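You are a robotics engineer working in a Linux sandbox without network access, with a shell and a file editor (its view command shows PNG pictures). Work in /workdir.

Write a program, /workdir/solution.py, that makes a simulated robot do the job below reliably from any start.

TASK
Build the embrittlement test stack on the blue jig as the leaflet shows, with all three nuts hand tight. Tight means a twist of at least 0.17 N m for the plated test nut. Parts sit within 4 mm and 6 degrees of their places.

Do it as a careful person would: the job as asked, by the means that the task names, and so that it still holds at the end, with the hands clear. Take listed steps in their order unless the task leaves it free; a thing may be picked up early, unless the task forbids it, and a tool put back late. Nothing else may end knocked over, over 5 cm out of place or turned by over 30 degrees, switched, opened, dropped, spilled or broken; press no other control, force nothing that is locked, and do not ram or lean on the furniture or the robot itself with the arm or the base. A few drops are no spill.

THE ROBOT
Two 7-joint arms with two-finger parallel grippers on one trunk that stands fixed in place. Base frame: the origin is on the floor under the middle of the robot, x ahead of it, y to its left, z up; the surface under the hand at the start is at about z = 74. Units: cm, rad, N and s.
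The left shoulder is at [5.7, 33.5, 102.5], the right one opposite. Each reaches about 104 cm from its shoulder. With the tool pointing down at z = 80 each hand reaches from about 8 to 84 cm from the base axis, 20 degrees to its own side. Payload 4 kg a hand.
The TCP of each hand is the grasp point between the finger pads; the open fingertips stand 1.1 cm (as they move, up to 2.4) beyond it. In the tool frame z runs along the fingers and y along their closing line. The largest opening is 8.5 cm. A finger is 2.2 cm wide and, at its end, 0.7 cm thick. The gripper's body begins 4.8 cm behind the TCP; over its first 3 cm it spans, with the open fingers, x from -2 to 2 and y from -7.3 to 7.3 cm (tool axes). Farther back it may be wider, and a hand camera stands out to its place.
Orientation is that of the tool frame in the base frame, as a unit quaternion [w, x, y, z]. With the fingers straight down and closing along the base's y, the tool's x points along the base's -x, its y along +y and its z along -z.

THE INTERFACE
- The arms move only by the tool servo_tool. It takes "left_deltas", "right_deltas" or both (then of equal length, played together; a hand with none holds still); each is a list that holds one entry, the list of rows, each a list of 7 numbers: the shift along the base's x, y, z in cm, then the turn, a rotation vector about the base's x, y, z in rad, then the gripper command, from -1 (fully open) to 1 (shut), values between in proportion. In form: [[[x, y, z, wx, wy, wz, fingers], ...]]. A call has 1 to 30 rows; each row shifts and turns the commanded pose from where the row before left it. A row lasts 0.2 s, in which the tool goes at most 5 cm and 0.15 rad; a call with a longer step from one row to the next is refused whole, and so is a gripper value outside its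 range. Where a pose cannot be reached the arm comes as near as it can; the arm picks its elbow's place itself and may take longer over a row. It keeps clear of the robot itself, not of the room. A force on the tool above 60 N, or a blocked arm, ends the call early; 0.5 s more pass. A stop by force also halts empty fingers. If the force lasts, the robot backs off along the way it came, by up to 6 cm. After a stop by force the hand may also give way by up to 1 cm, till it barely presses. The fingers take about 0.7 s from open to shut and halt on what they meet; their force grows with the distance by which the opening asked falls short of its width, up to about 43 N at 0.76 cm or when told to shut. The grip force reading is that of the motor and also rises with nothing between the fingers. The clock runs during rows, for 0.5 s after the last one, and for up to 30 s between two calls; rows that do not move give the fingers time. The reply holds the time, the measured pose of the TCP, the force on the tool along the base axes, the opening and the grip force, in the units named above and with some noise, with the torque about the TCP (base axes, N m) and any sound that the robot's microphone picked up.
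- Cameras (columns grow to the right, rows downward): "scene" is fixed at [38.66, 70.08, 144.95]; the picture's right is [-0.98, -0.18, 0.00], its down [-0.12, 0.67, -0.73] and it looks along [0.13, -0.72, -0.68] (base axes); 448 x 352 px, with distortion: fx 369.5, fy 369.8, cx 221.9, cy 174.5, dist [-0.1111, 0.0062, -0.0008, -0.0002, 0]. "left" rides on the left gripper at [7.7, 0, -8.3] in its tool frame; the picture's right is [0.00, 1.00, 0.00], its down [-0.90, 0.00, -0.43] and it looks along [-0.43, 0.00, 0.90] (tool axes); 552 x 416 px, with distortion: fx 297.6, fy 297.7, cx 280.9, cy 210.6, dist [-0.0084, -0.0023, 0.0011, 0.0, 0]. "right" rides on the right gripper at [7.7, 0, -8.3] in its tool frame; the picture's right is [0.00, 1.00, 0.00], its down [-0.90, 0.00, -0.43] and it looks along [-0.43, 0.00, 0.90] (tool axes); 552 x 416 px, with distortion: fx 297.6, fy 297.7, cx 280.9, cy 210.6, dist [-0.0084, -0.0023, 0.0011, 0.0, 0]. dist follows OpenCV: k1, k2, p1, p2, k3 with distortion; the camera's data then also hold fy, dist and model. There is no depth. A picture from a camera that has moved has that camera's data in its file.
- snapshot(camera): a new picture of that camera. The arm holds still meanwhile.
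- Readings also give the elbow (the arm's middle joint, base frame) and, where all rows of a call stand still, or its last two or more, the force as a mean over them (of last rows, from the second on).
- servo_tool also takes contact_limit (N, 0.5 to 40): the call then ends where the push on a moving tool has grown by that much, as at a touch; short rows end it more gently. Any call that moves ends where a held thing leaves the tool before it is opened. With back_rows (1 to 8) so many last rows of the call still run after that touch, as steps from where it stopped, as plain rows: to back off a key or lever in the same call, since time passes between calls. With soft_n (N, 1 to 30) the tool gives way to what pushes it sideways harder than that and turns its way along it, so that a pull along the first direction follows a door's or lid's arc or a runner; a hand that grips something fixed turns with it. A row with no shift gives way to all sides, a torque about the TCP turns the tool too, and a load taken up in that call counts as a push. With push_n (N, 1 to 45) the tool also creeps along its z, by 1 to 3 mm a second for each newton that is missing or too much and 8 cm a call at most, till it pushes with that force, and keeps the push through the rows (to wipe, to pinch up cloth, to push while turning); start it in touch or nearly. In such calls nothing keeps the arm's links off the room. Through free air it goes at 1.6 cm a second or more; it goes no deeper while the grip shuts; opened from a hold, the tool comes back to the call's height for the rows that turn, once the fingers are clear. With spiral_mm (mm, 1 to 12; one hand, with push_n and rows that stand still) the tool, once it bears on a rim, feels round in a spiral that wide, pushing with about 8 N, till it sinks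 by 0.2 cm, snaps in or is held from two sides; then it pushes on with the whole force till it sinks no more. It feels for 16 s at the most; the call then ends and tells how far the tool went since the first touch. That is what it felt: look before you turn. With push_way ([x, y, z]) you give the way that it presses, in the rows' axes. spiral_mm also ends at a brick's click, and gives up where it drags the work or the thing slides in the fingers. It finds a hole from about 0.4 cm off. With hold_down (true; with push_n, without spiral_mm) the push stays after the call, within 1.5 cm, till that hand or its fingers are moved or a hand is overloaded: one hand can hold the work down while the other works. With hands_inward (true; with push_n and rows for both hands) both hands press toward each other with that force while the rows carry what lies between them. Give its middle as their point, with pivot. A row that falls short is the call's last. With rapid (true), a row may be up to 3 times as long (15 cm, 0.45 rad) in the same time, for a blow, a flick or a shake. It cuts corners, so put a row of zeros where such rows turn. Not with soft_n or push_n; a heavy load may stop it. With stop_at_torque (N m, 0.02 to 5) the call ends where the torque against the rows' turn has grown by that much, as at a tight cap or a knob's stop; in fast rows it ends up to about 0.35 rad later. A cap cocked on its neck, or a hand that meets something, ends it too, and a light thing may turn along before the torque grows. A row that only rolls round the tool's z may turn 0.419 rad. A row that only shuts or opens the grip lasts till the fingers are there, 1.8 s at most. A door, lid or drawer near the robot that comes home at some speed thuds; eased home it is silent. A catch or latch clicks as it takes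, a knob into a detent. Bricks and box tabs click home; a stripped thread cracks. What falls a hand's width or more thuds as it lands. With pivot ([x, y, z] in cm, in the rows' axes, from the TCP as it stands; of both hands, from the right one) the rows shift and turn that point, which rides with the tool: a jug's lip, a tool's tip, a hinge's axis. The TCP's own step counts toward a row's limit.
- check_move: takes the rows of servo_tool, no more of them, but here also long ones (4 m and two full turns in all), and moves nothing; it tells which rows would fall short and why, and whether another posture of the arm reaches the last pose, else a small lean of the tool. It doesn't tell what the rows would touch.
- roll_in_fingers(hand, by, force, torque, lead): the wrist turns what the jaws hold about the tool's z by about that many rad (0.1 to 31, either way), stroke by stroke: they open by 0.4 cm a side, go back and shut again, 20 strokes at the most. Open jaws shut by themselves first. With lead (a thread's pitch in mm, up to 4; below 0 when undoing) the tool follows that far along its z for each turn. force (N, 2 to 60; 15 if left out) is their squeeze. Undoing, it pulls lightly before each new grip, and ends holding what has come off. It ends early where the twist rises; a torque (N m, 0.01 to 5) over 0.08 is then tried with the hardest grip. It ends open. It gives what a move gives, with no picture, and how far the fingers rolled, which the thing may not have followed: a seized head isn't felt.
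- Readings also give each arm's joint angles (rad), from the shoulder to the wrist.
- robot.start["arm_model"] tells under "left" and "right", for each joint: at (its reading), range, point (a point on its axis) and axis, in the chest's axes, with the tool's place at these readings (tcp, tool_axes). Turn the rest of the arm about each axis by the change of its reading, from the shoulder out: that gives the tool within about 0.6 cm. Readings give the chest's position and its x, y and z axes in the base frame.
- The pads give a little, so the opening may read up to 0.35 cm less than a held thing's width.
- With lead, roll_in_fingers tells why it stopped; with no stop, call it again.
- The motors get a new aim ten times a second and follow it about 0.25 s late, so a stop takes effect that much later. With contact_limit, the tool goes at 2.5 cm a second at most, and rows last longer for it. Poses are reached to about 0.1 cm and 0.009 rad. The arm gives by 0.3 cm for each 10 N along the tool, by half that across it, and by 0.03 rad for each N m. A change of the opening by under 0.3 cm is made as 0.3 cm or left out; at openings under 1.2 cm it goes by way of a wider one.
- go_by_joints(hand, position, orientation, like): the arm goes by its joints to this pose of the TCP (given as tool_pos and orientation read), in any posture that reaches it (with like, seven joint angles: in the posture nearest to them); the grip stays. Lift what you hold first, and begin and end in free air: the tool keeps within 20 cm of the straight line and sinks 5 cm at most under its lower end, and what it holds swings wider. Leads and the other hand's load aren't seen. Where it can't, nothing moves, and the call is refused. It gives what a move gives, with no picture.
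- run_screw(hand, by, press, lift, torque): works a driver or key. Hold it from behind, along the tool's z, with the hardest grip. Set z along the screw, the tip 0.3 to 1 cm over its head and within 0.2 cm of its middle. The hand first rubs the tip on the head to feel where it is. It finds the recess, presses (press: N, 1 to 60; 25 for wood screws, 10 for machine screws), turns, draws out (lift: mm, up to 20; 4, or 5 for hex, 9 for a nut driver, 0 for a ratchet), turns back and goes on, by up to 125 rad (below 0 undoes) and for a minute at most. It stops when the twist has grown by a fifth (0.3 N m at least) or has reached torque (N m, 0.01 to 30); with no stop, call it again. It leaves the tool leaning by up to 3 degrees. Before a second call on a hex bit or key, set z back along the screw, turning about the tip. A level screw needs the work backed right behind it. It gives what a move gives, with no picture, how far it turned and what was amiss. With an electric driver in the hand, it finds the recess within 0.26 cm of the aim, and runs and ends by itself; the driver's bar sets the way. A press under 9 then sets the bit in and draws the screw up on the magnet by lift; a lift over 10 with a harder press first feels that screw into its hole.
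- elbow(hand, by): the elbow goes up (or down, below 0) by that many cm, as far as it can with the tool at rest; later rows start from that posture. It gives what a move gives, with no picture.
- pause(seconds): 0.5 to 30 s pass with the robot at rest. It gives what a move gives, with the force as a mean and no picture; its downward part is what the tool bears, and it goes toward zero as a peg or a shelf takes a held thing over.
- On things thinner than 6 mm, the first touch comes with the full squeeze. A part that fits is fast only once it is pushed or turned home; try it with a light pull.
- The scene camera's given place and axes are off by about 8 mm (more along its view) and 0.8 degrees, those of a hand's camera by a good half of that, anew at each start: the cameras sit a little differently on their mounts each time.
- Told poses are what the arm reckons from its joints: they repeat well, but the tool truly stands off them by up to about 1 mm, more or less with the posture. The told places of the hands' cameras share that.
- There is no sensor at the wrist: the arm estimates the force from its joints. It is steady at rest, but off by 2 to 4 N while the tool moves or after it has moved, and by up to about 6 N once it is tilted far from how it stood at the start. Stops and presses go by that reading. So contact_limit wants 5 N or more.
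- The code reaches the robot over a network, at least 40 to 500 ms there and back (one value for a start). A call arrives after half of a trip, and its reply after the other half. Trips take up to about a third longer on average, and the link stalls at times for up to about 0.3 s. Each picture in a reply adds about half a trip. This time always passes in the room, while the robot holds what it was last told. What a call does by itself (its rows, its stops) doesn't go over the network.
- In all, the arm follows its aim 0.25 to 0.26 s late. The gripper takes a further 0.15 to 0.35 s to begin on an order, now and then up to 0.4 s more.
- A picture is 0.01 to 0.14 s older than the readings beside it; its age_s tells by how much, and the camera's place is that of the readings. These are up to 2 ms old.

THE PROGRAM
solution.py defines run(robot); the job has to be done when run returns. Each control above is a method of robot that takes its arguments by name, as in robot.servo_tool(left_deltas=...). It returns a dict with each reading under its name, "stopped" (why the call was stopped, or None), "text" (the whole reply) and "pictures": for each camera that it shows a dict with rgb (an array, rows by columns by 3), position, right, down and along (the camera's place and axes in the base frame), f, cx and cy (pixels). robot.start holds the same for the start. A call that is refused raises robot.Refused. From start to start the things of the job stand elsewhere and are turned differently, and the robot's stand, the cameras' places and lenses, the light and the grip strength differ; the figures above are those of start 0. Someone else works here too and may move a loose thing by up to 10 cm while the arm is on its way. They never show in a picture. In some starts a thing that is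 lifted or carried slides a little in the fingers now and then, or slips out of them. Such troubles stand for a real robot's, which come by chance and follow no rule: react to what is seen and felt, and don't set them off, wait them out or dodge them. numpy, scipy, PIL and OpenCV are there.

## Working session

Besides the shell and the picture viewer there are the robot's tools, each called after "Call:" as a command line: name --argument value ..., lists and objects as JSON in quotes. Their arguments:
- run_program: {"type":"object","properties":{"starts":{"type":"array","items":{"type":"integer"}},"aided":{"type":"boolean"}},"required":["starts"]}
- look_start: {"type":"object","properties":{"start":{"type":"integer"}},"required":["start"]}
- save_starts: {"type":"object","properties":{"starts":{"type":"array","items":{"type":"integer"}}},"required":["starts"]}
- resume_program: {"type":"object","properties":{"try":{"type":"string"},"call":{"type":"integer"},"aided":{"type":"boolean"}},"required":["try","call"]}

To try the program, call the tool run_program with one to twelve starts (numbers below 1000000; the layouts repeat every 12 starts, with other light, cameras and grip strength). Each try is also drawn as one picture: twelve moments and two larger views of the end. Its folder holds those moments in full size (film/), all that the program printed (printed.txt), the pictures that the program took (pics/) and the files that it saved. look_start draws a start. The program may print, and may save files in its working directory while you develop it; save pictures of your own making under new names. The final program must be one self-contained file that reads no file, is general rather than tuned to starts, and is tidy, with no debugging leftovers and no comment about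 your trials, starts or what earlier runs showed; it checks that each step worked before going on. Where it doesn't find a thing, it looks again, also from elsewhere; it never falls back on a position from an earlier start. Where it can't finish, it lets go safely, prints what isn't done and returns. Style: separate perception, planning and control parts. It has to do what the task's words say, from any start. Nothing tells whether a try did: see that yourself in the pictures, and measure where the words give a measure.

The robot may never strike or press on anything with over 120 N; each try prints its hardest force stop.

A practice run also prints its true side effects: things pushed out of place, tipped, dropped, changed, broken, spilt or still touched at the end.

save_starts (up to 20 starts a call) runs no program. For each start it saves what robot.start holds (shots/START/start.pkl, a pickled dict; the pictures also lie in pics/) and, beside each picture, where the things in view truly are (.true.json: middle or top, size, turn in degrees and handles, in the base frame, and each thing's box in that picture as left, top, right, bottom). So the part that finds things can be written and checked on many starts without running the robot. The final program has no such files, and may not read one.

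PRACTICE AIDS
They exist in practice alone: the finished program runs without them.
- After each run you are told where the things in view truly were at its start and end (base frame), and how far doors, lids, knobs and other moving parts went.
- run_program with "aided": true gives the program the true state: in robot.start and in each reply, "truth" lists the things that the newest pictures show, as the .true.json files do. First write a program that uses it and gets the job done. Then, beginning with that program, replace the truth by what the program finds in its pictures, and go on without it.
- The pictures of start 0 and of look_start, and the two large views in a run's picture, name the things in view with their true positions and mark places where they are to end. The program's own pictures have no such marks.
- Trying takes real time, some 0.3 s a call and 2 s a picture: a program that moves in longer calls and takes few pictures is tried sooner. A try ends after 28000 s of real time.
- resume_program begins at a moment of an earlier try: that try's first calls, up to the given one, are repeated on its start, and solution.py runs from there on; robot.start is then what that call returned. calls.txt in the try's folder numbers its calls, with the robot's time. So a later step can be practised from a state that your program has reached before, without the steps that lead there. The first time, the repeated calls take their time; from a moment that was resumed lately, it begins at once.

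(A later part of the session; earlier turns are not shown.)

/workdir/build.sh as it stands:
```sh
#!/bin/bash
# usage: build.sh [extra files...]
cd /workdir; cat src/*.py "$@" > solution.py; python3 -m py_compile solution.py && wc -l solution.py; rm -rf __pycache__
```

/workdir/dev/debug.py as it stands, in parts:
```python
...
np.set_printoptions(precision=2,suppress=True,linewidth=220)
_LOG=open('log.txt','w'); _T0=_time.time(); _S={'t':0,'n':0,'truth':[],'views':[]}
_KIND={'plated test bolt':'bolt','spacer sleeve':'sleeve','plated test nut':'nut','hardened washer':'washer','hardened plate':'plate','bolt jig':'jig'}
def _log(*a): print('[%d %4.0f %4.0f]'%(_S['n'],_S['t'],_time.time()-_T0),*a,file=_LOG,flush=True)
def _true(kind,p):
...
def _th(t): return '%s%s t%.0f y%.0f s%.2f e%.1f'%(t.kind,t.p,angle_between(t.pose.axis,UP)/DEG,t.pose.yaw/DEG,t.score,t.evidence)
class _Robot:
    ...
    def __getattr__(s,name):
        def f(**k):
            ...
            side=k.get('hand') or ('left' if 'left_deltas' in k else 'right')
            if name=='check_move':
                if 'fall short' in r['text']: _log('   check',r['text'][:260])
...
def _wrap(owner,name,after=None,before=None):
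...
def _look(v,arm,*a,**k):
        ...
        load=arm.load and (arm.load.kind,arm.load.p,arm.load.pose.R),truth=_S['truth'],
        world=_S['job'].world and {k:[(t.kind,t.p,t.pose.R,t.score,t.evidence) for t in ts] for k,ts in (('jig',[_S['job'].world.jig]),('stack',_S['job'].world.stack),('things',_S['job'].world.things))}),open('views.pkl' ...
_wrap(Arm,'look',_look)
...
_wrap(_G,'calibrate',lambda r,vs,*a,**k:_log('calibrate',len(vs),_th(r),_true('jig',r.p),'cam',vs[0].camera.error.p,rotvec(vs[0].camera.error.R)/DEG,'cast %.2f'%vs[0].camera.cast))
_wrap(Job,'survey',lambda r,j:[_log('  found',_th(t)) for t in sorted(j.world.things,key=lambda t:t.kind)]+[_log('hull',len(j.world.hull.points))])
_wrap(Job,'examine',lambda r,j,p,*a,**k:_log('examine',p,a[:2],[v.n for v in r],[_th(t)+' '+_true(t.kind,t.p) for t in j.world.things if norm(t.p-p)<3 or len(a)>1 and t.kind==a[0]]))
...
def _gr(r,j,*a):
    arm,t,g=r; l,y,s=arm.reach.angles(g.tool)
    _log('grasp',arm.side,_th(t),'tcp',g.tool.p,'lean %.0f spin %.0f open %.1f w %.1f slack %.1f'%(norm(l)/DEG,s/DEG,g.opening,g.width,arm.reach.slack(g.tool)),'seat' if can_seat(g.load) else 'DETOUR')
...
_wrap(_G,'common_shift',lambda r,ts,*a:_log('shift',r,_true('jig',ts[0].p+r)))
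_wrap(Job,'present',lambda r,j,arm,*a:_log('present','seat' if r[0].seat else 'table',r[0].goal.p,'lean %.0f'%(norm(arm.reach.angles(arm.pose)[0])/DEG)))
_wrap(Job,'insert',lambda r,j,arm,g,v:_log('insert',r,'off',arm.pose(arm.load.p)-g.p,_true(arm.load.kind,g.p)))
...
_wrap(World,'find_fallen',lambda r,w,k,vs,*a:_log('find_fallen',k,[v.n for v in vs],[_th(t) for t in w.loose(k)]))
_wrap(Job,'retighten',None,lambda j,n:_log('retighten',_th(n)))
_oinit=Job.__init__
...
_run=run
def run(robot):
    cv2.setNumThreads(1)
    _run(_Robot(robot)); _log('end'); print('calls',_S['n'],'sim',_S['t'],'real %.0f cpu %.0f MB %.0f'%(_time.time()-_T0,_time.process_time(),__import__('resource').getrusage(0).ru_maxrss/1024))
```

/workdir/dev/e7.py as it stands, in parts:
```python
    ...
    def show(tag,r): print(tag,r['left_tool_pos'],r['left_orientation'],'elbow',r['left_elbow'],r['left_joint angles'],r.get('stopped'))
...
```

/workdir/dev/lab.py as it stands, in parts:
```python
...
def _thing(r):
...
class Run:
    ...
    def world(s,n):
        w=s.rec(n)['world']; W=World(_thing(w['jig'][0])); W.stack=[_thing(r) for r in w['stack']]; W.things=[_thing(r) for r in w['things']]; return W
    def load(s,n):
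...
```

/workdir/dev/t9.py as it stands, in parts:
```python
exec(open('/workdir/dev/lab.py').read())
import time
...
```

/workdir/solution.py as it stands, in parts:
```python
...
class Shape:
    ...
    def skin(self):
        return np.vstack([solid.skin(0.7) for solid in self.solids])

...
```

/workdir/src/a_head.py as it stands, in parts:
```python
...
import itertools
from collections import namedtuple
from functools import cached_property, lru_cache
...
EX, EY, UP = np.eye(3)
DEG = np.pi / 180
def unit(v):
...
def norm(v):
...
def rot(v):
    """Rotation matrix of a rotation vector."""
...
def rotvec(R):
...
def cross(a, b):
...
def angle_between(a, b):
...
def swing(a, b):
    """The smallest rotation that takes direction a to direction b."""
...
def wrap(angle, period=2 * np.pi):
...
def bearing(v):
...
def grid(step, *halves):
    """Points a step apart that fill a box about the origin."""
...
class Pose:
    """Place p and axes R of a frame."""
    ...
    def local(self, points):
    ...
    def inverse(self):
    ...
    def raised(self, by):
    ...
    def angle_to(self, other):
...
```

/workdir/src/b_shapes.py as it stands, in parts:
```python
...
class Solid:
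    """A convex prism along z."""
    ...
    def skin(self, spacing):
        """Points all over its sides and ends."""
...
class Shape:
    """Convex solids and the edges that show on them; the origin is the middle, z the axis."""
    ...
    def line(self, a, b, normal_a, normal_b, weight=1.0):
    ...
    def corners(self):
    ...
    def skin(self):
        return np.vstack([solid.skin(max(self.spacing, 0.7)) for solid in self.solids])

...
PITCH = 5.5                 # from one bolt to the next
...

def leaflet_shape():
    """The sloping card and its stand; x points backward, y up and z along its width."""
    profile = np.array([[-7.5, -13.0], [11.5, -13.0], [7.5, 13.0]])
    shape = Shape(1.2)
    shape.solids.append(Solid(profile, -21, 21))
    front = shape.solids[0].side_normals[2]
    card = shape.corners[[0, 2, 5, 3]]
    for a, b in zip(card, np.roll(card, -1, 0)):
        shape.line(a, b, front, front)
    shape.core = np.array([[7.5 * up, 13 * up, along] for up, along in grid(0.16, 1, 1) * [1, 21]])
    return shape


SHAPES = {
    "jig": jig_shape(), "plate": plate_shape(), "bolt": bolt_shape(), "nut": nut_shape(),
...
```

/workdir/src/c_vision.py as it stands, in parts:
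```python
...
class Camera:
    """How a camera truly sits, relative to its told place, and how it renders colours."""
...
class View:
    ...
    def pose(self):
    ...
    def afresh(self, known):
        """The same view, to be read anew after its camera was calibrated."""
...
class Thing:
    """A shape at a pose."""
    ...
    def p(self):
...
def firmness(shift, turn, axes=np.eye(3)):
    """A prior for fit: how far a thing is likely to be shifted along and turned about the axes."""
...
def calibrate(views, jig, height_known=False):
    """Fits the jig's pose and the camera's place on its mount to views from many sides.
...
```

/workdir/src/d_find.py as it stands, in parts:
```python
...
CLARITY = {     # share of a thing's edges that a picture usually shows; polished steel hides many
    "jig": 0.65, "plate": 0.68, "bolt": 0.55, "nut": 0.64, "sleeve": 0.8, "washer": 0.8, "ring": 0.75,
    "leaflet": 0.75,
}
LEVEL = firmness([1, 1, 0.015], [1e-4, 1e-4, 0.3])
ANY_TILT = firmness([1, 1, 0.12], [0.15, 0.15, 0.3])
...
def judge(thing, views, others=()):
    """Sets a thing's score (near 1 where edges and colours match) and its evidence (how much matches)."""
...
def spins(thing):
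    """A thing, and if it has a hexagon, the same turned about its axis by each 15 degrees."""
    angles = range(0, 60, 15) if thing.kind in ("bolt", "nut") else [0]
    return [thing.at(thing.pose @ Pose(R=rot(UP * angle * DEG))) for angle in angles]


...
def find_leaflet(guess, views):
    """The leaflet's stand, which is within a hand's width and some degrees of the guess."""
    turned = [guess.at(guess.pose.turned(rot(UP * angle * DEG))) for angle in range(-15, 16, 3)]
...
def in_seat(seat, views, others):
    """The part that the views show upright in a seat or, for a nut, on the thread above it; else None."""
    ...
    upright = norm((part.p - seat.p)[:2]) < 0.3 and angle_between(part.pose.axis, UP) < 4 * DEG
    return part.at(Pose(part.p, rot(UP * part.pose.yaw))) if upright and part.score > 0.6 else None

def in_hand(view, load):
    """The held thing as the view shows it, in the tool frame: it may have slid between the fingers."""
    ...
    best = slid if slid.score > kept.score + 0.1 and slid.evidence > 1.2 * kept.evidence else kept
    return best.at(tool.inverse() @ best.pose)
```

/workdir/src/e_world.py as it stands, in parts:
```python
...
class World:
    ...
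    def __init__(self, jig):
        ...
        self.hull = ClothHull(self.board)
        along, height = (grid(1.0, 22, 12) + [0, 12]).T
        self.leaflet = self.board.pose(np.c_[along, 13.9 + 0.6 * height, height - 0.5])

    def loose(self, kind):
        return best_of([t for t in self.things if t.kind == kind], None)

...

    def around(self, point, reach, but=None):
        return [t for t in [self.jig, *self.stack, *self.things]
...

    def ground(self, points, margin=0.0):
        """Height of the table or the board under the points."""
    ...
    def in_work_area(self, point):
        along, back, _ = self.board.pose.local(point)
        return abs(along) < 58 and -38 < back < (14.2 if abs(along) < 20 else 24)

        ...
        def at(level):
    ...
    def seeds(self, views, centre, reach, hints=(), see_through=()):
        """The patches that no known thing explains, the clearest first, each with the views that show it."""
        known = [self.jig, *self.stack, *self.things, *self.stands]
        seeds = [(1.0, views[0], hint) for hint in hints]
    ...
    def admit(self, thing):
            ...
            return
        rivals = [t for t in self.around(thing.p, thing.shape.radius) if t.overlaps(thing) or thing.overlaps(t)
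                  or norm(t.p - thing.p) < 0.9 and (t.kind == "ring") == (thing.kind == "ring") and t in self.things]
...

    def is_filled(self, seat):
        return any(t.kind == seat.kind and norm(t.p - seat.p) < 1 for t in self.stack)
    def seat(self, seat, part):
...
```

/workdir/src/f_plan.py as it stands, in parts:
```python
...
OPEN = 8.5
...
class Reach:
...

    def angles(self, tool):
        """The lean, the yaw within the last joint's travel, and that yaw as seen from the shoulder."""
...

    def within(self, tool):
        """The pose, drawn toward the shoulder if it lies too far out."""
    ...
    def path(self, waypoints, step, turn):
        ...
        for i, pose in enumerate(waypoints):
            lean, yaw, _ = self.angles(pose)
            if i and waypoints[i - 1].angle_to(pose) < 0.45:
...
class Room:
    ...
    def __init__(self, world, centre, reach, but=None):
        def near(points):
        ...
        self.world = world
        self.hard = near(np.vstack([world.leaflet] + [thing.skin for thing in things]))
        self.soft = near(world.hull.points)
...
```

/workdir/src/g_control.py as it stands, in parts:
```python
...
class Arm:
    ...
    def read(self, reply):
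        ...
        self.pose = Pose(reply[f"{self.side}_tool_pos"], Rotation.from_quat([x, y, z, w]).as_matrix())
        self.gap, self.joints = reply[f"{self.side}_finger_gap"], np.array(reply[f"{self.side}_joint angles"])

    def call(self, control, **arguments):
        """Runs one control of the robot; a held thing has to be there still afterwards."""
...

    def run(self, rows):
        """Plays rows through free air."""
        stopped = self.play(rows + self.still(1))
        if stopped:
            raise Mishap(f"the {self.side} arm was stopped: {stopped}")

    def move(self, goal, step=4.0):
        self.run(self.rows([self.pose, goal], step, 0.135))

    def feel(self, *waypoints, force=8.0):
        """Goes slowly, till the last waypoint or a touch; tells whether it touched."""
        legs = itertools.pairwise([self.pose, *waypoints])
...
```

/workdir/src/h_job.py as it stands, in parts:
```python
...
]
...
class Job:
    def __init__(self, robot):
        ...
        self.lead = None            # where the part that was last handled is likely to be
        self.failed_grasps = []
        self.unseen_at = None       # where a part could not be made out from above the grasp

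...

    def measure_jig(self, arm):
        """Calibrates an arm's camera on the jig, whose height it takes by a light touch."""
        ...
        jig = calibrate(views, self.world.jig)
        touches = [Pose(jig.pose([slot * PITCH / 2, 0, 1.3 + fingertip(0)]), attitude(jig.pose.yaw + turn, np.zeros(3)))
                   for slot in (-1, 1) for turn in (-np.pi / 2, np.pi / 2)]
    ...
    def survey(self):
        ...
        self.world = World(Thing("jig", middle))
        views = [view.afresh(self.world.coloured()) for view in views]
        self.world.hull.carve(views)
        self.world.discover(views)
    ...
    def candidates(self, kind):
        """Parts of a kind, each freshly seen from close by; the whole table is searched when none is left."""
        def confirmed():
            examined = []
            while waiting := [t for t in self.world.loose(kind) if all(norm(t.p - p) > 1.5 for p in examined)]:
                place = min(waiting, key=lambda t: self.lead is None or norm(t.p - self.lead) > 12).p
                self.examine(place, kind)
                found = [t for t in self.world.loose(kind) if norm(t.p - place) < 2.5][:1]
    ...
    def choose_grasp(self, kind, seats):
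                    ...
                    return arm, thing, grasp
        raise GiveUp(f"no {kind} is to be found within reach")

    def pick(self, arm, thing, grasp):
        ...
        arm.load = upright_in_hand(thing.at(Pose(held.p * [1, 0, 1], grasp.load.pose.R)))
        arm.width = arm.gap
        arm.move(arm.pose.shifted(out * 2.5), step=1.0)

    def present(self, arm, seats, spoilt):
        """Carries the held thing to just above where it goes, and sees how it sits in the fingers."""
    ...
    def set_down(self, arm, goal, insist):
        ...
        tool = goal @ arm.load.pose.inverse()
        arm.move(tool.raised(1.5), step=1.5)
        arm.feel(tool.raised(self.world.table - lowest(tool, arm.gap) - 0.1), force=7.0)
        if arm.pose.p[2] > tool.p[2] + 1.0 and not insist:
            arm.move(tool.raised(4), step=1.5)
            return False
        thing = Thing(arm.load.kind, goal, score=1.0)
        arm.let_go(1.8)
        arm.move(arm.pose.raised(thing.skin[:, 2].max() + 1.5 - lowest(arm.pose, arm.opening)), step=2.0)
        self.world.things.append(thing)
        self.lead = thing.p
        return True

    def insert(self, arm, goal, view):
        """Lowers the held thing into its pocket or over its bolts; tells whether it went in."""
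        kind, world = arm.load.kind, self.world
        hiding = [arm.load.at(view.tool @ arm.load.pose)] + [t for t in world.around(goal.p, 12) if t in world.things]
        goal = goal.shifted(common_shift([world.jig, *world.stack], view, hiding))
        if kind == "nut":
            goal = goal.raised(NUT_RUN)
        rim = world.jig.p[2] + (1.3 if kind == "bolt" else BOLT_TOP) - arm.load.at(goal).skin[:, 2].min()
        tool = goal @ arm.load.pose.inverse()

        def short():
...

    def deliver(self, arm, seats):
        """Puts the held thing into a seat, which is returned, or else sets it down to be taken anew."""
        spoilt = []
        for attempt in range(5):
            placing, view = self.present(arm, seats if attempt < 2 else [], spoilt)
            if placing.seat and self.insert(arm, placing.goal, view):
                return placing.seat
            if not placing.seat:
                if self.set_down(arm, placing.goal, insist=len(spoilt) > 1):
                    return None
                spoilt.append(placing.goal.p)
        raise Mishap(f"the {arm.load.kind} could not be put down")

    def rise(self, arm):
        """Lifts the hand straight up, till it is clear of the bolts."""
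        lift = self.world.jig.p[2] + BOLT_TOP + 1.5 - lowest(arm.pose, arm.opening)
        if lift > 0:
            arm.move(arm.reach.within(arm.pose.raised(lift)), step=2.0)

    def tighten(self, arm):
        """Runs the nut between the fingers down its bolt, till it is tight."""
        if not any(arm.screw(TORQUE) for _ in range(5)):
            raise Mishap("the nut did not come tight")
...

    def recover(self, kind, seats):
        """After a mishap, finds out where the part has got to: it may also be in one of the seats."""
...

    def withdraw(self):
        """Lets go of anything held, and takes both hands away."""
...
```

```bash
cd /workdir && python3 - <<'E'
def edit(p,pairs):
    s=open(p).read()
    for a,b in pairs:
        if isinstance(a,tuple):
            i=s.index(a[0]); j=s.index(a[1],i); s=s[:i]+b+s[j:]
        else:
            assert s.count(a)==1,(p,a,s.count(a)); s=s.replace(a,b)
    open(p,'w').write(s)
open('dev/ed.py','w').write('''def edit(p,pairs):
    s=open(p).read()
    for a,b in pairs:
        if isinstance(a,tuple):
            i=s.index(a[0]); j=s.index(a[1],i); s=s[:i]+b+s[j:]
        else:
            assert s.count(a)==1,(p,a,s.count(a)); s=s.replace(a,b)
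    open(p,'w').write(s)
''')
edit('src/b_shapes.py',[(("def leaflet_shape","SHAPES = {"),'''def leaflet_shape():
    """The sloping card of the leaflet; x points backward, y up and z along its width."""
    profile = np.array([[-7.5, -13.0], [-7.0, -13.3], [8.0, 12.7], [7.5, 13.0]])
    card, shape = Solid(profile, -21, 21), Shape(1.2)
    shape.solids.append(card)
    face = card.corners[[0, 3, 7, 4]]
    for a, b in zip(face, np.roll(face, -1, 0)):
        shape.line(a, b, card.side_normals[3], card.side_normals[3])
    shape.core = np.array([[7.5 * up + 0.3, 13 * up, 21 * along] for up, along in grid(0.16, 1, 1)])
    shape.skin = np.array([[7.5 * up - 0.4, 13 * up, 21.5 * along / 1.5] for up, along in grid(0.075, 1.06, 1.51)])
    return shape


'''),("solid.skin(max(self.spacing, 0.7)) for solid","solid.skin(0.7) for solid")])
edit('src/d_find.py',[
('''    angles = range(0, 60, 15) if thing''','''    angles = (0, 15, -15, 30) if thing'''),
('''LEVEL = firmness(''','''SEATED = {"bolt": 0.85, "plate": 0.65, "sleeve": 0.2, "washer": 0.55, "nut": 0.7}     # least scores on the stack
LEVEL = firmness('''),
("if upright and part.score > 0.6 else None","if upright and part.score > SEATED[seat.kind] else None"),
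('''    return best.at(tool.inverse() @ best.pose)
''','''    alike = [tool.inverse() @ best.pose @ Pose(R=rot(UP * turn * DEG)) for turn in (-60, 0, 60)]
    return best.at(min(alike, key=load.pose.angle_to) if load.kind == "bolt" else alike[1])
'''),
('''"ring": 0.75,
    "leaflet": 0.75,
''','''"ring": 0.75,
    "leaflet": 0.8,
'''),
('''"""The leaflet's stand, which is within a hand's width and some degrees of the guess."""''','''"""The leaflet, which stands within a hand's width and some degrees of the guess."""'''),
])
edit('src/e_world.py',[
(("        along, height = (grid","\n    def loose"),'''        self.leaflet = Thing("leaflet", self.board.pose @ Pose([0, 23, 13], rot(UP * np.pi / 2) @ rot(EX * np.pi / 2)))
'''),
(("    def around","    def ground"),'''    def all_things(self):
        return [self.jig, self.leaflet, *self.stack, *self.things]

    def around(self, point, reach, but=None):
        return [t for t in self.all_things() if t is not but and norm((t.p - point)[:2]) < reach + t.shape.radius]

    def coloured(self):
        return [t for t in self.all_things() if t.kind in ("jig", "leaflet", "sleeve")]

'''),
("-38 < back < (14.2 if abs(along) < 20 else 24)","-38 < back < 26"),
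("known = [self.jig, *self.stack, *self.things, *self.stands]","known = self.all_things() + self.stands"),
('''        rivals = [t for t''','''        if thing.kind != "washer" and any(t.kind == "peg" and norm(t.p - thing.p) < 0.7 for t in self.stands):
            return
        rivals = [t for t'''),
])
edit('src/f_plan.py',[
(("    def angles(self","    def within"),'''    def wrist(self, tool):
        """Twist of the forearm, bend of the wrist and spin of the last joint, when the elbow is up."""
        span = self.span(tool)
        length, hinge = norm(span), unit(cross(UP, span))
        dip = np.arccos(np.clip((self.fore ** 2 + length ** 2 - self.upper ** 2) / (2 * self.fore * length), -1, 1))
        forearm = rot(hinge * dip) @ span
        knuckle = cross(forearm, tool.axis)
        x, y, _ = knuckle @ tool.R
        spin = (self.sign * np.arctan2(-x, y) + 0.6) % (2 * np.pi) - 0.6
        return angle_between(hinge, knuckle), angle_between(forearm, tool.axis), spin

    def angles(self, tool):
        """The lean, and the yaw as it lies within the last joint's travel."""
        lean = unit(cross(tool.axis, UP)) * angle_between(tool.axis, -UP)
        about = bearing(self.span(tool)) + self.sign * self.wrist(tool)[2]
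        return lean, about + wrap(bearing(-rot(-lean) @ tool.R[:, 0]) - about)

    def strain(self, tool, lift=0.0):
        """How awkward a pose is, with the room to lift the tool from it; infinite out of reach."""
        slack = min(self.slack(tool), self.slack(tool.raised(lift)) + 0.3)
        if slack < 1.2 or norm(self.span(tool)) < 32:
            return np.inf
        twist, bend, spin = np.divide(self.wrist(tool), DEG)
        if not (twist < 100 and 15 < bend < 110 and 10 < spin < 310):
            return np.inf
        return (0.3 * max(0, 5 - slack) + 0.03 * max(0, twist - 50) + 0.05 * max(0, 35 - bend)
                + 0.04 * max(0, 35 - spin, spin - 285) + 0.002 * spin)

'''),
("lean, yaw, _ = self.angles(pose)","lean, yaw = self.angles(pose)"),
("near(np.vstack([world.leaflet] + [thing.skin for thing in things]))","near(np.vstack([thing.skin for thing in things]))"),
])
edit('src/g_control.py',[
('''        self.gap, self.joints = reply[f"{self.side}_finger_gap"], np.array(reply[f"{self.side}_joint angles"])
''','''        self.gap, self.joints = reply[f"{self.side}_finger_gap"], np.array(reply[f"{self.side}_joint angles"])
        self.elbow = np.array(reply[f"{self.side}_elbow"])
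'''),
(("    def run(self, rows)","    def move("),'''    def run(self, rows):
        """Plays rows through free air, and keeps the elbow well above the table."""
        rows = rows + self.still(1)
        for i in range(0, len(rows), 30):
            stopped = self.play(rows[i:i + 30])
            if self.elbow[2] < self.reach.shoulder[2] - 2:
                self.call("elbow", hand=self.side, by=20.0)
            if stopped:
                raise Mishap(f"the {self.side} arm was stopped: {stopped}")

'''),
])
edit('src/h_job.py',[
(("    def measure_jig","        touches = "),'''    def sight_jig(self, arm):
        """Views of the jig from all round with a freshly calibrated camera, and the jig that they show."""
        attempts = []
        for farther in (0, 4, -2):
            arm.camera, views = Camera(), []
            for distance, spin in ((27, 30), (22, 120), (25, 210), (22, 300), (22, 60)):
                views += self.look_at(arm, self.world.jig.p + 1.3 * UP, distance + farther, spin=spin)
            jig = calibrate(views, self.world.jig)
            attempts.append((min(judge(jig, [view]).score for view in views), jig, views))
            if attempts[-1][0] > 1.05:
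                break
        _, jig, views = max(attempts, key=lambda attempt: attempt[0])
        arm.camera = views[0].camera
        return jig, views

    def measure_jig(self, arm):
        """Calibrates an arm's camera on the jig, whose height it takes by a light touch."""
        jig, views = self.sight_jig(arm)
'''),
('''        views = [view.afresh(self.world.coloured()) for view in views]
''','''        self.world.leaflet = find_leaflet(self.world.leaflet, [view.afresh(None) for view in views])
        views = [view.afresh(self.world.coloured()) for view in views]
'''),
(("    def present(","        arm.move(tool.raised(1.5), step=1.5)"),'''    def carry(self, arm, seats, spoilt):
        """Chooses where the held thing goes, and carries it to just above there."""
        for placing in itertools.islice(Placer(self.world, seats, spoilt).placings(arm.reach, arm.load, arm.width), 15):
            tool = placing.goal @ arm.load.pose.inverse()
            hover = tool.raised(hover_height(self.world, placing.goal, arm.load) if placing.seat else 4)
            if arm.can_follow(*arm.route(self.world, hover), tool):
                arm.arrive(self.world, hover)
                return placing
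        raise Mishap(f"there is no way to put the {arm.load.kind} down")

    def present(self, arm, seats, spoilt):
        """Carries the held thing to its place and sees how it sits in the fingers; chooses anew if it has slid."""
        placing = self.carry(arm, seats, spoilt)
        for _ in range(3):
            view, before = arm.look(self.world.coloured()), arm.load.pose
            arm.load = upright_in_hand(in_hand(view, arm.load))
            spun = placing.seat and arm.load.pose.angle_to(before) > 10 * DEG
            if norm(arm.load.p - before.p) < 0.6 and angle_between(arm.load.pose.axis, before.axis) < 4 * DEG and not spun:
                break
            placing = self.carry(arm, seats, spoilt)
        return placing, view

    def set_down(self, arm, goal, insist):
        """Stands the held thing on the table, unless it meets something higher; tells whether it did."""
        held = arm.pose @ arm.load.pose
        goal = Pose(goal.p, swing(held.axis, goal.axis) @ held.R)
        tool = goal @ arm.load.pose.inverse()
'''),
])
edit('dev/debug.py',[("l,y,s=arm.reach.angles(g.tool)","l,y=arm.reach.angles(g.tool); s=arm.reach.wrist(g.tool)[2]"),
("            if name=='check_move':","""            if name in('servo_tool','elbow','roll_in_fingers','go_by_joints'): print(_S['n'],side,name,*r[side+'_tool_pos'],*r[side+'_orientation'],*r[side+'_elbow'],*r[side+'_joint angles'],file=_JL,flush=True)
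            if name=='check_move':"""),
("_LOG=open('log.txt','w');","_LOG=open('log.txt','w'); _JL=open('joints.txt','w');"),
("(('jig',[_S['job'].world.jig]),","(('jig',[_S['job'].world.jig,_S['job'].world.leaflet]),"),
("_wrap(Job,'survey',","_wrap(_G,'find_leaflet',lambda r,g,v:_log('leaflet',r.p-g.p,rotvec(r.pose.R@g.pose.R.T)/DEG,r.score))\n_wrap(Job,'survey',"),
])
edit('dev/lab.py',[("W.stack=[","W.leaflet=_thing(w['jig'][1]) if len(w['jig'])>1 else W.leaflet; W.stack=[")])
E
./build.sh && cd dev && python3 t25.py
```

```text
1998 solution.py
011_start4 [ 1.04 -0.34  0.01] [ 0.    0.   -3.78] 0.95 0.73 3.7s
012_start12 [0.62 3.23 0.01] [ 0.   0.  -1.4] 0.69 0.50 2.8s
012_start13 [2.52 3.58 0.01] [0.   0.   6.72] 0.87 0.63 3.3s
012_start15 [0.95 6.64 0.02] [0.  0.  6.3] 0.90 0.71 2.7s
012_start17 [ 1.44 -1.84  0.01] [-0.    0.   -4.96] 0.96 0.78 2.6s
012_start21 [-0.08 -5.38  0.02] [ 0.    0.   -0.33] 0.85 0.69 2.9s
012_start22 [ 3.09 -0.46  0.01] [-0.    0.   -1.45] 0.98 0.76 2.7s
013_start12 [0.14 2.77 0.02] [-0.    0.   -2.19] 0.90 0.72 3.3s
013_start14 [0.34 1.18 0.03] [-0.    0.    3.68] 0.93 0.75 3.0s
013_start15 [1.08 5.2  0.02] [0.   0.   6.26] 1.05 0.82 2.7s
013_start17 [ 2.02 -2.6   0.01] [-0.    0.   -5.04] 0.96 0.78 4.1s
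013_start19 [ 0.17 -4.12  0.02] [0.   0.   2.34] 0.96 0.77 2.9s
013_start22 [ 3.12 -0.46  0.01] [-0.   0.  -1.5] 0.98 0.78 5.7s
```

```bash
cd /workdir && python3 - <<'E'
exec(open('dev/ed.py').read())
edit('src/e_world.py',[
('''    def is_filled(''','''    def lies_on_jig(self, thing):
        along, back, up = self.jig.pose.local(thing.skin).T
        return bool(np.any((np.abs(along) < 9) & (np.abs(back) < 2.6) & (up > 1)))

    def is_filled('''),
])
edit('src/h_job.py',[
('''                place = min(waiting, key=lambda t: self.lead is None or norm(t.p - self.lead) > 12).p
''','''                place = max(waiting, key=urgency).p
'''),
('''        def confirmed():
''','''        def urgency(thing):
            return self.world.lies_on_jig(thing), self.lead is not None and norm(thing.p - self.lead) < 12

        def confirmed():
'''),
('''        self.failed_grasps = []
''','''        self.picked_at = None       # the tool's pose when it took the held part
        self.failed_grasps = []
'''),
('''        arm.width = arm.gap
''','''        arm.width, self.picked_at = arm.gap, arm.pose
'''),
('''        arm.feel(tool.raised(self.world.table - lowest(tool, arm.gap) - 0.1), force=7.0)
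        if arm.pose.p[2] > tool.p[2] + 1.0 and not insist:
            arm.move(tool.raised(4), step=1.5)
            return False
        thing = Thing(arm.load.kind, goal, score=1.0)
        arm.let_go(1.8)
        arm.move(arm.pose.raised(thing.skin[:, 2].max() + 1.5 - lowest(arm.pose, arm.opening)), step=2.0)
        self.world.things.append(thing)
        self.lead = thing.p
        return True
''','''        arm.feel(tool.raised(self.world.table - lowest(tool, arm.gap) - 0.1), force=7.0)
        if arm.pose.p[2] > tool.p[2] + 1.0:
            arm.move(tool.raised(4), step=1.5)
            return False
        self.release(arm, goal)
        return True

    def put_back(self, arm):
        """Returns the held thing to where it was taken from."""
        arm.travel(self.world, self.picked_at.raised(2.5))
        arm.feel(self.picked_at, force=7.0)
        self.release(arm, arm.pose @ arm.load.pose)

    def release(self, arm, pose):
        """Leaves the held thing lying loose at this pose."""
        thing = Thing(arm.load.kind, pose, score=1.0)
        self.world.things.append(thing)
        self.lead = thing.p
        arm.let_go(1.8)
        arm.move(arm.pose.raised(thing.skin[:, 2].max() + 1.5 - lowest(arm.pose, arm.opening)), step=2.0)
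'''),
("def set_down(self, arm, goal, insist):","def set_down(self, arm, goal):"),
(("    def deliver(","    def rise("),'''    def deliver(self, arm, seats):
        """Puts the held thing into a seat, which is returned, or else sets it down to be taken anew."""
        spoilt, refusals = [], 0
        while len(spoilt) < 3:
            placing, view = self.present(arm, seats, spoilt)
            if not placing:
                break
            if placing.seat:
                if self.insert(arm, placing.goal, view):
                    return placing.seat
                refusals += 1
                if refusals > 1:
                    raise Mishap(f"the {arm.load.kind} does not go into its place")
            elif self.set_down(arm, placing.goal):
                return None
            else:
                spoilt.append(placing.goal.p)
        self.failed_grasps.append(self.picked_at)
        self.put_back(arm)
        return None

'''),
('''        raise Mishap(f"there is no way to put the {arm.load.kind} down")
''','''        return None
'''),
('''"""Chooses where the held thing goes, and carries it to just above there."""''','''"""Chooses where the held thing goes, and carries it to just above there; None if it can go nowhere."""'''),
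('''        placing = self.carry(arm, seats, spoilt)
        for _ in range(3):
            view, before = arm.look(self.world.coloured()), arm.load.pose
''','''        placing, view = self.carry(arm, seats, spoilt), None
        for _ in range(3):
            if not placing:
                break
            view, before = arm.look(self.world.coloured()), arm.load.pose
'''),
(("    def recover(","    def withdraw("),'''    def inspect_stack(self, kind):
        """Looks whether a part has fallen into a seat by itself, or a bolt has been knocked out of its pocket."""
        world, arm, views = self.world, self.nearest_arm(self.world.jig.p), []
        for _ in range(2):
            views += self.look_at(arm, world.jig.p + 4 * UP, 23, [view.pose.p for view in views])
        for seat in self.free_seats(self.layer()):
            part = in_seat(seat, views, world.around(seat.p, 10))
            if part and kind == "nut":
                self.retighten(part)
                self.confirm(self.working, seat)
            elif part and abs(part.p[2] - seat.p[2]) < 0.35:
                world.seat(seat, part)
        if self.lead is not None:
            self.search_near(kind, self.lead)
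        if all(t.kind == "bolt" for t in world.stack) and not any(map(world.lies_on_jig, world.things)):
            world.stack = [t for t in world.stack if judge(t, views, world.around(t.p, 10, t)).score > 0.35]

    def recover(self, kind):
        """After a mishap, finds out where the part has got to, and whether the stack is still as it was."""
        near_jig = norm((self.working.pose.p - self.world.jig.p)[:2]) < 14
        self.free_hand()
        if near_jig:
            self.inspect_stack(kind)
        elif self.lead is not None:
            self.search_near(kind, self.lead)

    def free_seats(self, layer):
        seats = [Thing(layer.kind, self.world.jig.pose @ Pose([slot * PITCH, 0, layer.height])) for slot in layer.slots]
        return [seat for seat in seats if not self.world.is_filled(seat)]

    def to_do(self):
        return [layer for layer in LAYERS if not self.world or self.free_seats(layer)]

    def layer(self):
        return self.to_do()[0]

    def build(self):
        """Adds one part after the other, in the leaflet's order."""
        steps, troubled = Counter(), False
        while self.to_do():
            layer = self.layer()
            steps[layer] += 1
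            if steps[layer] > 14 + 8 * len(layer.slots):
                raise GiveUp(f"too many attempts at {layer.name} failed")
            try:
                if troubled:
                    self.recover(layer.kind)
                else:
                    self.add_part(layer.kind, self.free_seats(layer))
                troubled = False
            except Mishap as mishap:
                print(f"Trying anew: {mishap}")
                troubled = True

'''),
])
s=open('src/h_job.py').read()
s=s[:s.index("def run(robot)")]+'''def run(robot):
    job = Job(robot)
    try:
        job.survey()
        job.build()
        print("The stack is built and its three nuts are tight.")
    except (GiveUp, Mishap) as reason:
        print(f"Not done: {', '.join(layer.name for layer in job.to_do())} ({reason})")
    job.withdraw()
'''
open('src/h_job.py','w').write(s)
edit('src/a_head.py',[("import namedtuple","import Counter, namedtuple")])
edit('dev/debug.py',[("lambda r,j,arm,*a:_log('present',","lambda r,j,arm,*a:r[0] and _log('present',"),
("_wrap(Job,'retighten'","_wrap(Job,'put_back',None,lambda j,a:_log('put_back'))\n_wrap(Job,'inspect_stack',lambda r,j,k:_log('inspected',[_th(t) for t in j.world.stack]))\n_wrap(Job,'retighten'")])
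E
cat dev/only1.py dev/only5.py; sed -n '/def free_hand/,$p' src/h_job.py
```

```text
del LAYERS[1:]
del LAYERS[5:]
    def free_hand(self):
        """Gets the working hand empty and clear of everything."""
        arm = self.working
        if arm.load:
            self.deliver(arm, [])
        elif arm.lost_at is not None:
            self.lead, arm.lost_at = np.r_[arm.lost_at[:2], self.world.table + 1.5], None
        self.rise(arm)

    def inspect_stack(self, kind):
        """Looks whether a part has fallen into a seat by itself, or a bolt has been knocked out of its pocket."""
        world, arm, views = self.world, self.nearest_arm(self.world.jig.p), []
        for _ in range(2):
            views += self.look_at(arm, world.jig.p + 4 * UP, 23, [view.pose.p for view in views])
        for seat in self.free_seats(self.layer()):
            part = in_seat(seat, views, world.around(seat.p, 10))
            if part and kind == "nut":
                self.retighten(part)
                self.confirm(self.working, seat)
            elif part and abs(part.p[2] - seat.p[2]) < 0.35:
                world.seat(seat, part)
        if self.lead is not None:
            self.search_near(kind, self.lead)
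        if all(t.kind == "bolt" for t in world.stack) and not any(map(world.lies_on_jig, world.things)):
            world.stack = [t for t in world.stack if judge(t, views, world.around(t.p, 10, t)).score > 0.35]

    def recover(self, kind):
        """After a mishap, finds out where the part has got to, and whether the stack is still as it was."""
        near_jig = norm((self.working.pose.p - self.world.jig.p)[:2]) < 14
        self.free_hand()
        if near_jig:
            self.inspect_stack(kind)
        elif self.lead is not None:
            self.search_near(kind, self.lead)

    def free_seats(self, layer):
        seats = [Thing(layer.kind, self.world.jig.pose @ Pose([slot * PITCH, 0, layer.height])) for slot in layer.slots]
        return [seat for seat in seats if not self.world.is_filled(seat)]

    def to_do(self):
        return [layer for layer in LAYERS if not self.world or self.free_seats(layer)]

    def layer(self):
        return self.to_do()[0]

    def build(self):
        """Adds one part after the other, in the leaflet's order."""
        steps, troubled = Counter(), False
        while self.to_do():
            layer = self.layer()
            steps[layer] += 1
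            if steps[layer] > 14 + 8 * len(layer.slots):
                raise GiveUp(f"too many attempts at {layer.name} failed")
            try:
                if troubled:
                    self.recover(layer.kind)
                else:
                    self.add_part(layer.kind, self.free_seats(layer))
                troubled = False
            except Mishap as mishap:
                print(f"Trying anew: {mishap}")
                troubled = True

    def withdraw(self):
        """Lets go of anything held, and takes both hands away."""
        try:
            if self.world and self.working:
                self.free_hand()
                self.working.park(self.world)
        except Mishap as mishap:
            print(f"The hands could not be taken away: {mishap}")


def run(robot):
    job = Job(robot)
    try:
        job.survey()
        job.build()
        print("The stack is built and its three nuts are tight.")
    except (GiveUp, Mishap) as reason:
        print(f"Not done: {', '.join(layer.name for layer in job.to_do())} ({reason})")
    job.withdraw()
```

```bash
cd /workdir && python3 - <<'E'
exec(open('dev/ed.py').read())
edit('src/h_job.py',[
('''        raise GiveUp(f"no {kind} is to be found within reach")
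''','''        self.lead, self.vain_searches = self.world.jig.p, self.vain_searches + 1
        raise (Mishap if self.vain_searches < 2 else GiveUp)(f"no {kind} is to be found within reach")
'''),
('''        self.failed_grasps = []
''','''        self.failed_grasps, self.vain_searches = [], 0
'''),
('''        near_jig = norm((self.working.pose.p - self.world.jig.p)[:2]) < 14
        self.free_hand()
        if near_jig:
''','''        hand_was_at = self.working.pose.p
        self.free_hand()
        if any(p is not None and norm((p - self.world.jig.p)[:2]) < 14 for p in (hand_was_at, self.lead)):
'''),
('''    def build(self):
''','''    def prepare(self):
        for _ in range(3):
            try:
                return self.survey()
            except Mishap as mishap:
                print(f"Looking anew: {mishap}")
                self.withdraw()
        raise GiveUp("the table could not be surveyed")

    def build(self):
'''),
("        job.survey()\n","        job.prepare()\n"),
])
E
cat > dev/inject.py <<'E'

# ---- dev: forced drops ----
_INJ={'done':set(),'f':None,'rng':None}
_ocarry=Job.carry
def _carry(j,arm,seats,spoilt):
    if _INJ['rng'] is None: _INJ['rng']=np.random.default_rng(int(abs(arm.robot.start['left_tool_pos'][0]*1000+arm.robot.start['right_tool_pos'][1]*77777))+INJ_SEED)
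    L=j.layer()
    if seats and L.name not in _INJ['done'] and L.kind in INJ_KINDS and can_seat(arm.load) and _INJ['rng'].random()<1/len(seats):
        _INJ['done'].add(L.name); _INJ['f']=_INJ['rng'].uniform(*INJ_RANGE.get(L.kind,(0.7,1.05)))
    return _ocarry(j,arm,seats,spoilt)
Job.carry=_carry
_orun=Arm.run
def _arun(arm,rows):
    if _INJ['f'] is not None and arm.load:
        f,_INJ['f']=_INJ['f'],None; i=min(int(f*len(rows)),len(rows)); _log('INJECT',arm.load.kind,'row',i,'of',len(rows))
        load,arm.load=arm.load,None
        rows=(rows+arm.still(3)); o=1-2*(arm.gap+1.5)/OPEN; a=max(i-2,0)
        rows=rows[:a]+[r[:6]+[o] for r in rows[a:a+3]]+[[0.]*6+[o]]*2
        if len(rows)>25: arm.play(rows[:-25])
        arm.play(rows[-25:]); arm.play([[0,0,1.5,0,0,0,o]]*2+arm.still(4)); arm.lost_at=arm.pose(load.p)
        raise Mishap(f'INJECTED drop of {load.kind}')
    return _orun(arm,rows)
Arm.run=_arun
INJ_SEED=0; INJ_KINDS=('bolt','plate','sleeve','washer','nut'); INJ_RANGE={'plate':(0.3,1.05)}
E
cat > dev/measure.py <<'E'

# ---- dev: measure the twist at which each nut turns on ----
_obuild=Job.build
def _build(j):
    _obuild(j)
    for nut in [t for t in j.world.stack if t.kind=='nut']:
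        options = [(arm.reach.strain(tool, 9), arm, tool) for arm in j.arms.values() for tool, hold, cost in grip_poses(nut) if hold is HOLDS["nut"][0] and cost < 0.1]
        _, arm, tool = min(options, key=lambda o: o[0]+3*(o[1] is not j.working)+3*(o[1].reach.wrist(o[2])[2]<1.2))
        j.use(arm).opening=3.8; arm.arrive(j.world,tool.raised(3)); arm.feel(tool.raised(2.8),tool); arm.look(); arm.set_fingers(0.0)
        out=[]
        for k in range(9):
            r=arm.call('servo_tool',**{arm.side+'_deltas':[[[0,0,0,0,0,-0.012*(k>0),1.0]]+arm.still(2)]}); out.append(r[arm.side+'_ft_torque'][2])
            if abs(out[-1]-out[0])>0.45: break
        _log('TWIST gap',arm.gap,out,_true('nut',nut.p)); arm.look(); _log('   after',_true('nut',nut.p))
        arm.set_fingers(3.8); j.rise(arm)
Job.build=_build
E
./build.sh dev/debug.py dev/inject.py dev/measure.py
```

```text
2173 solution.py
```

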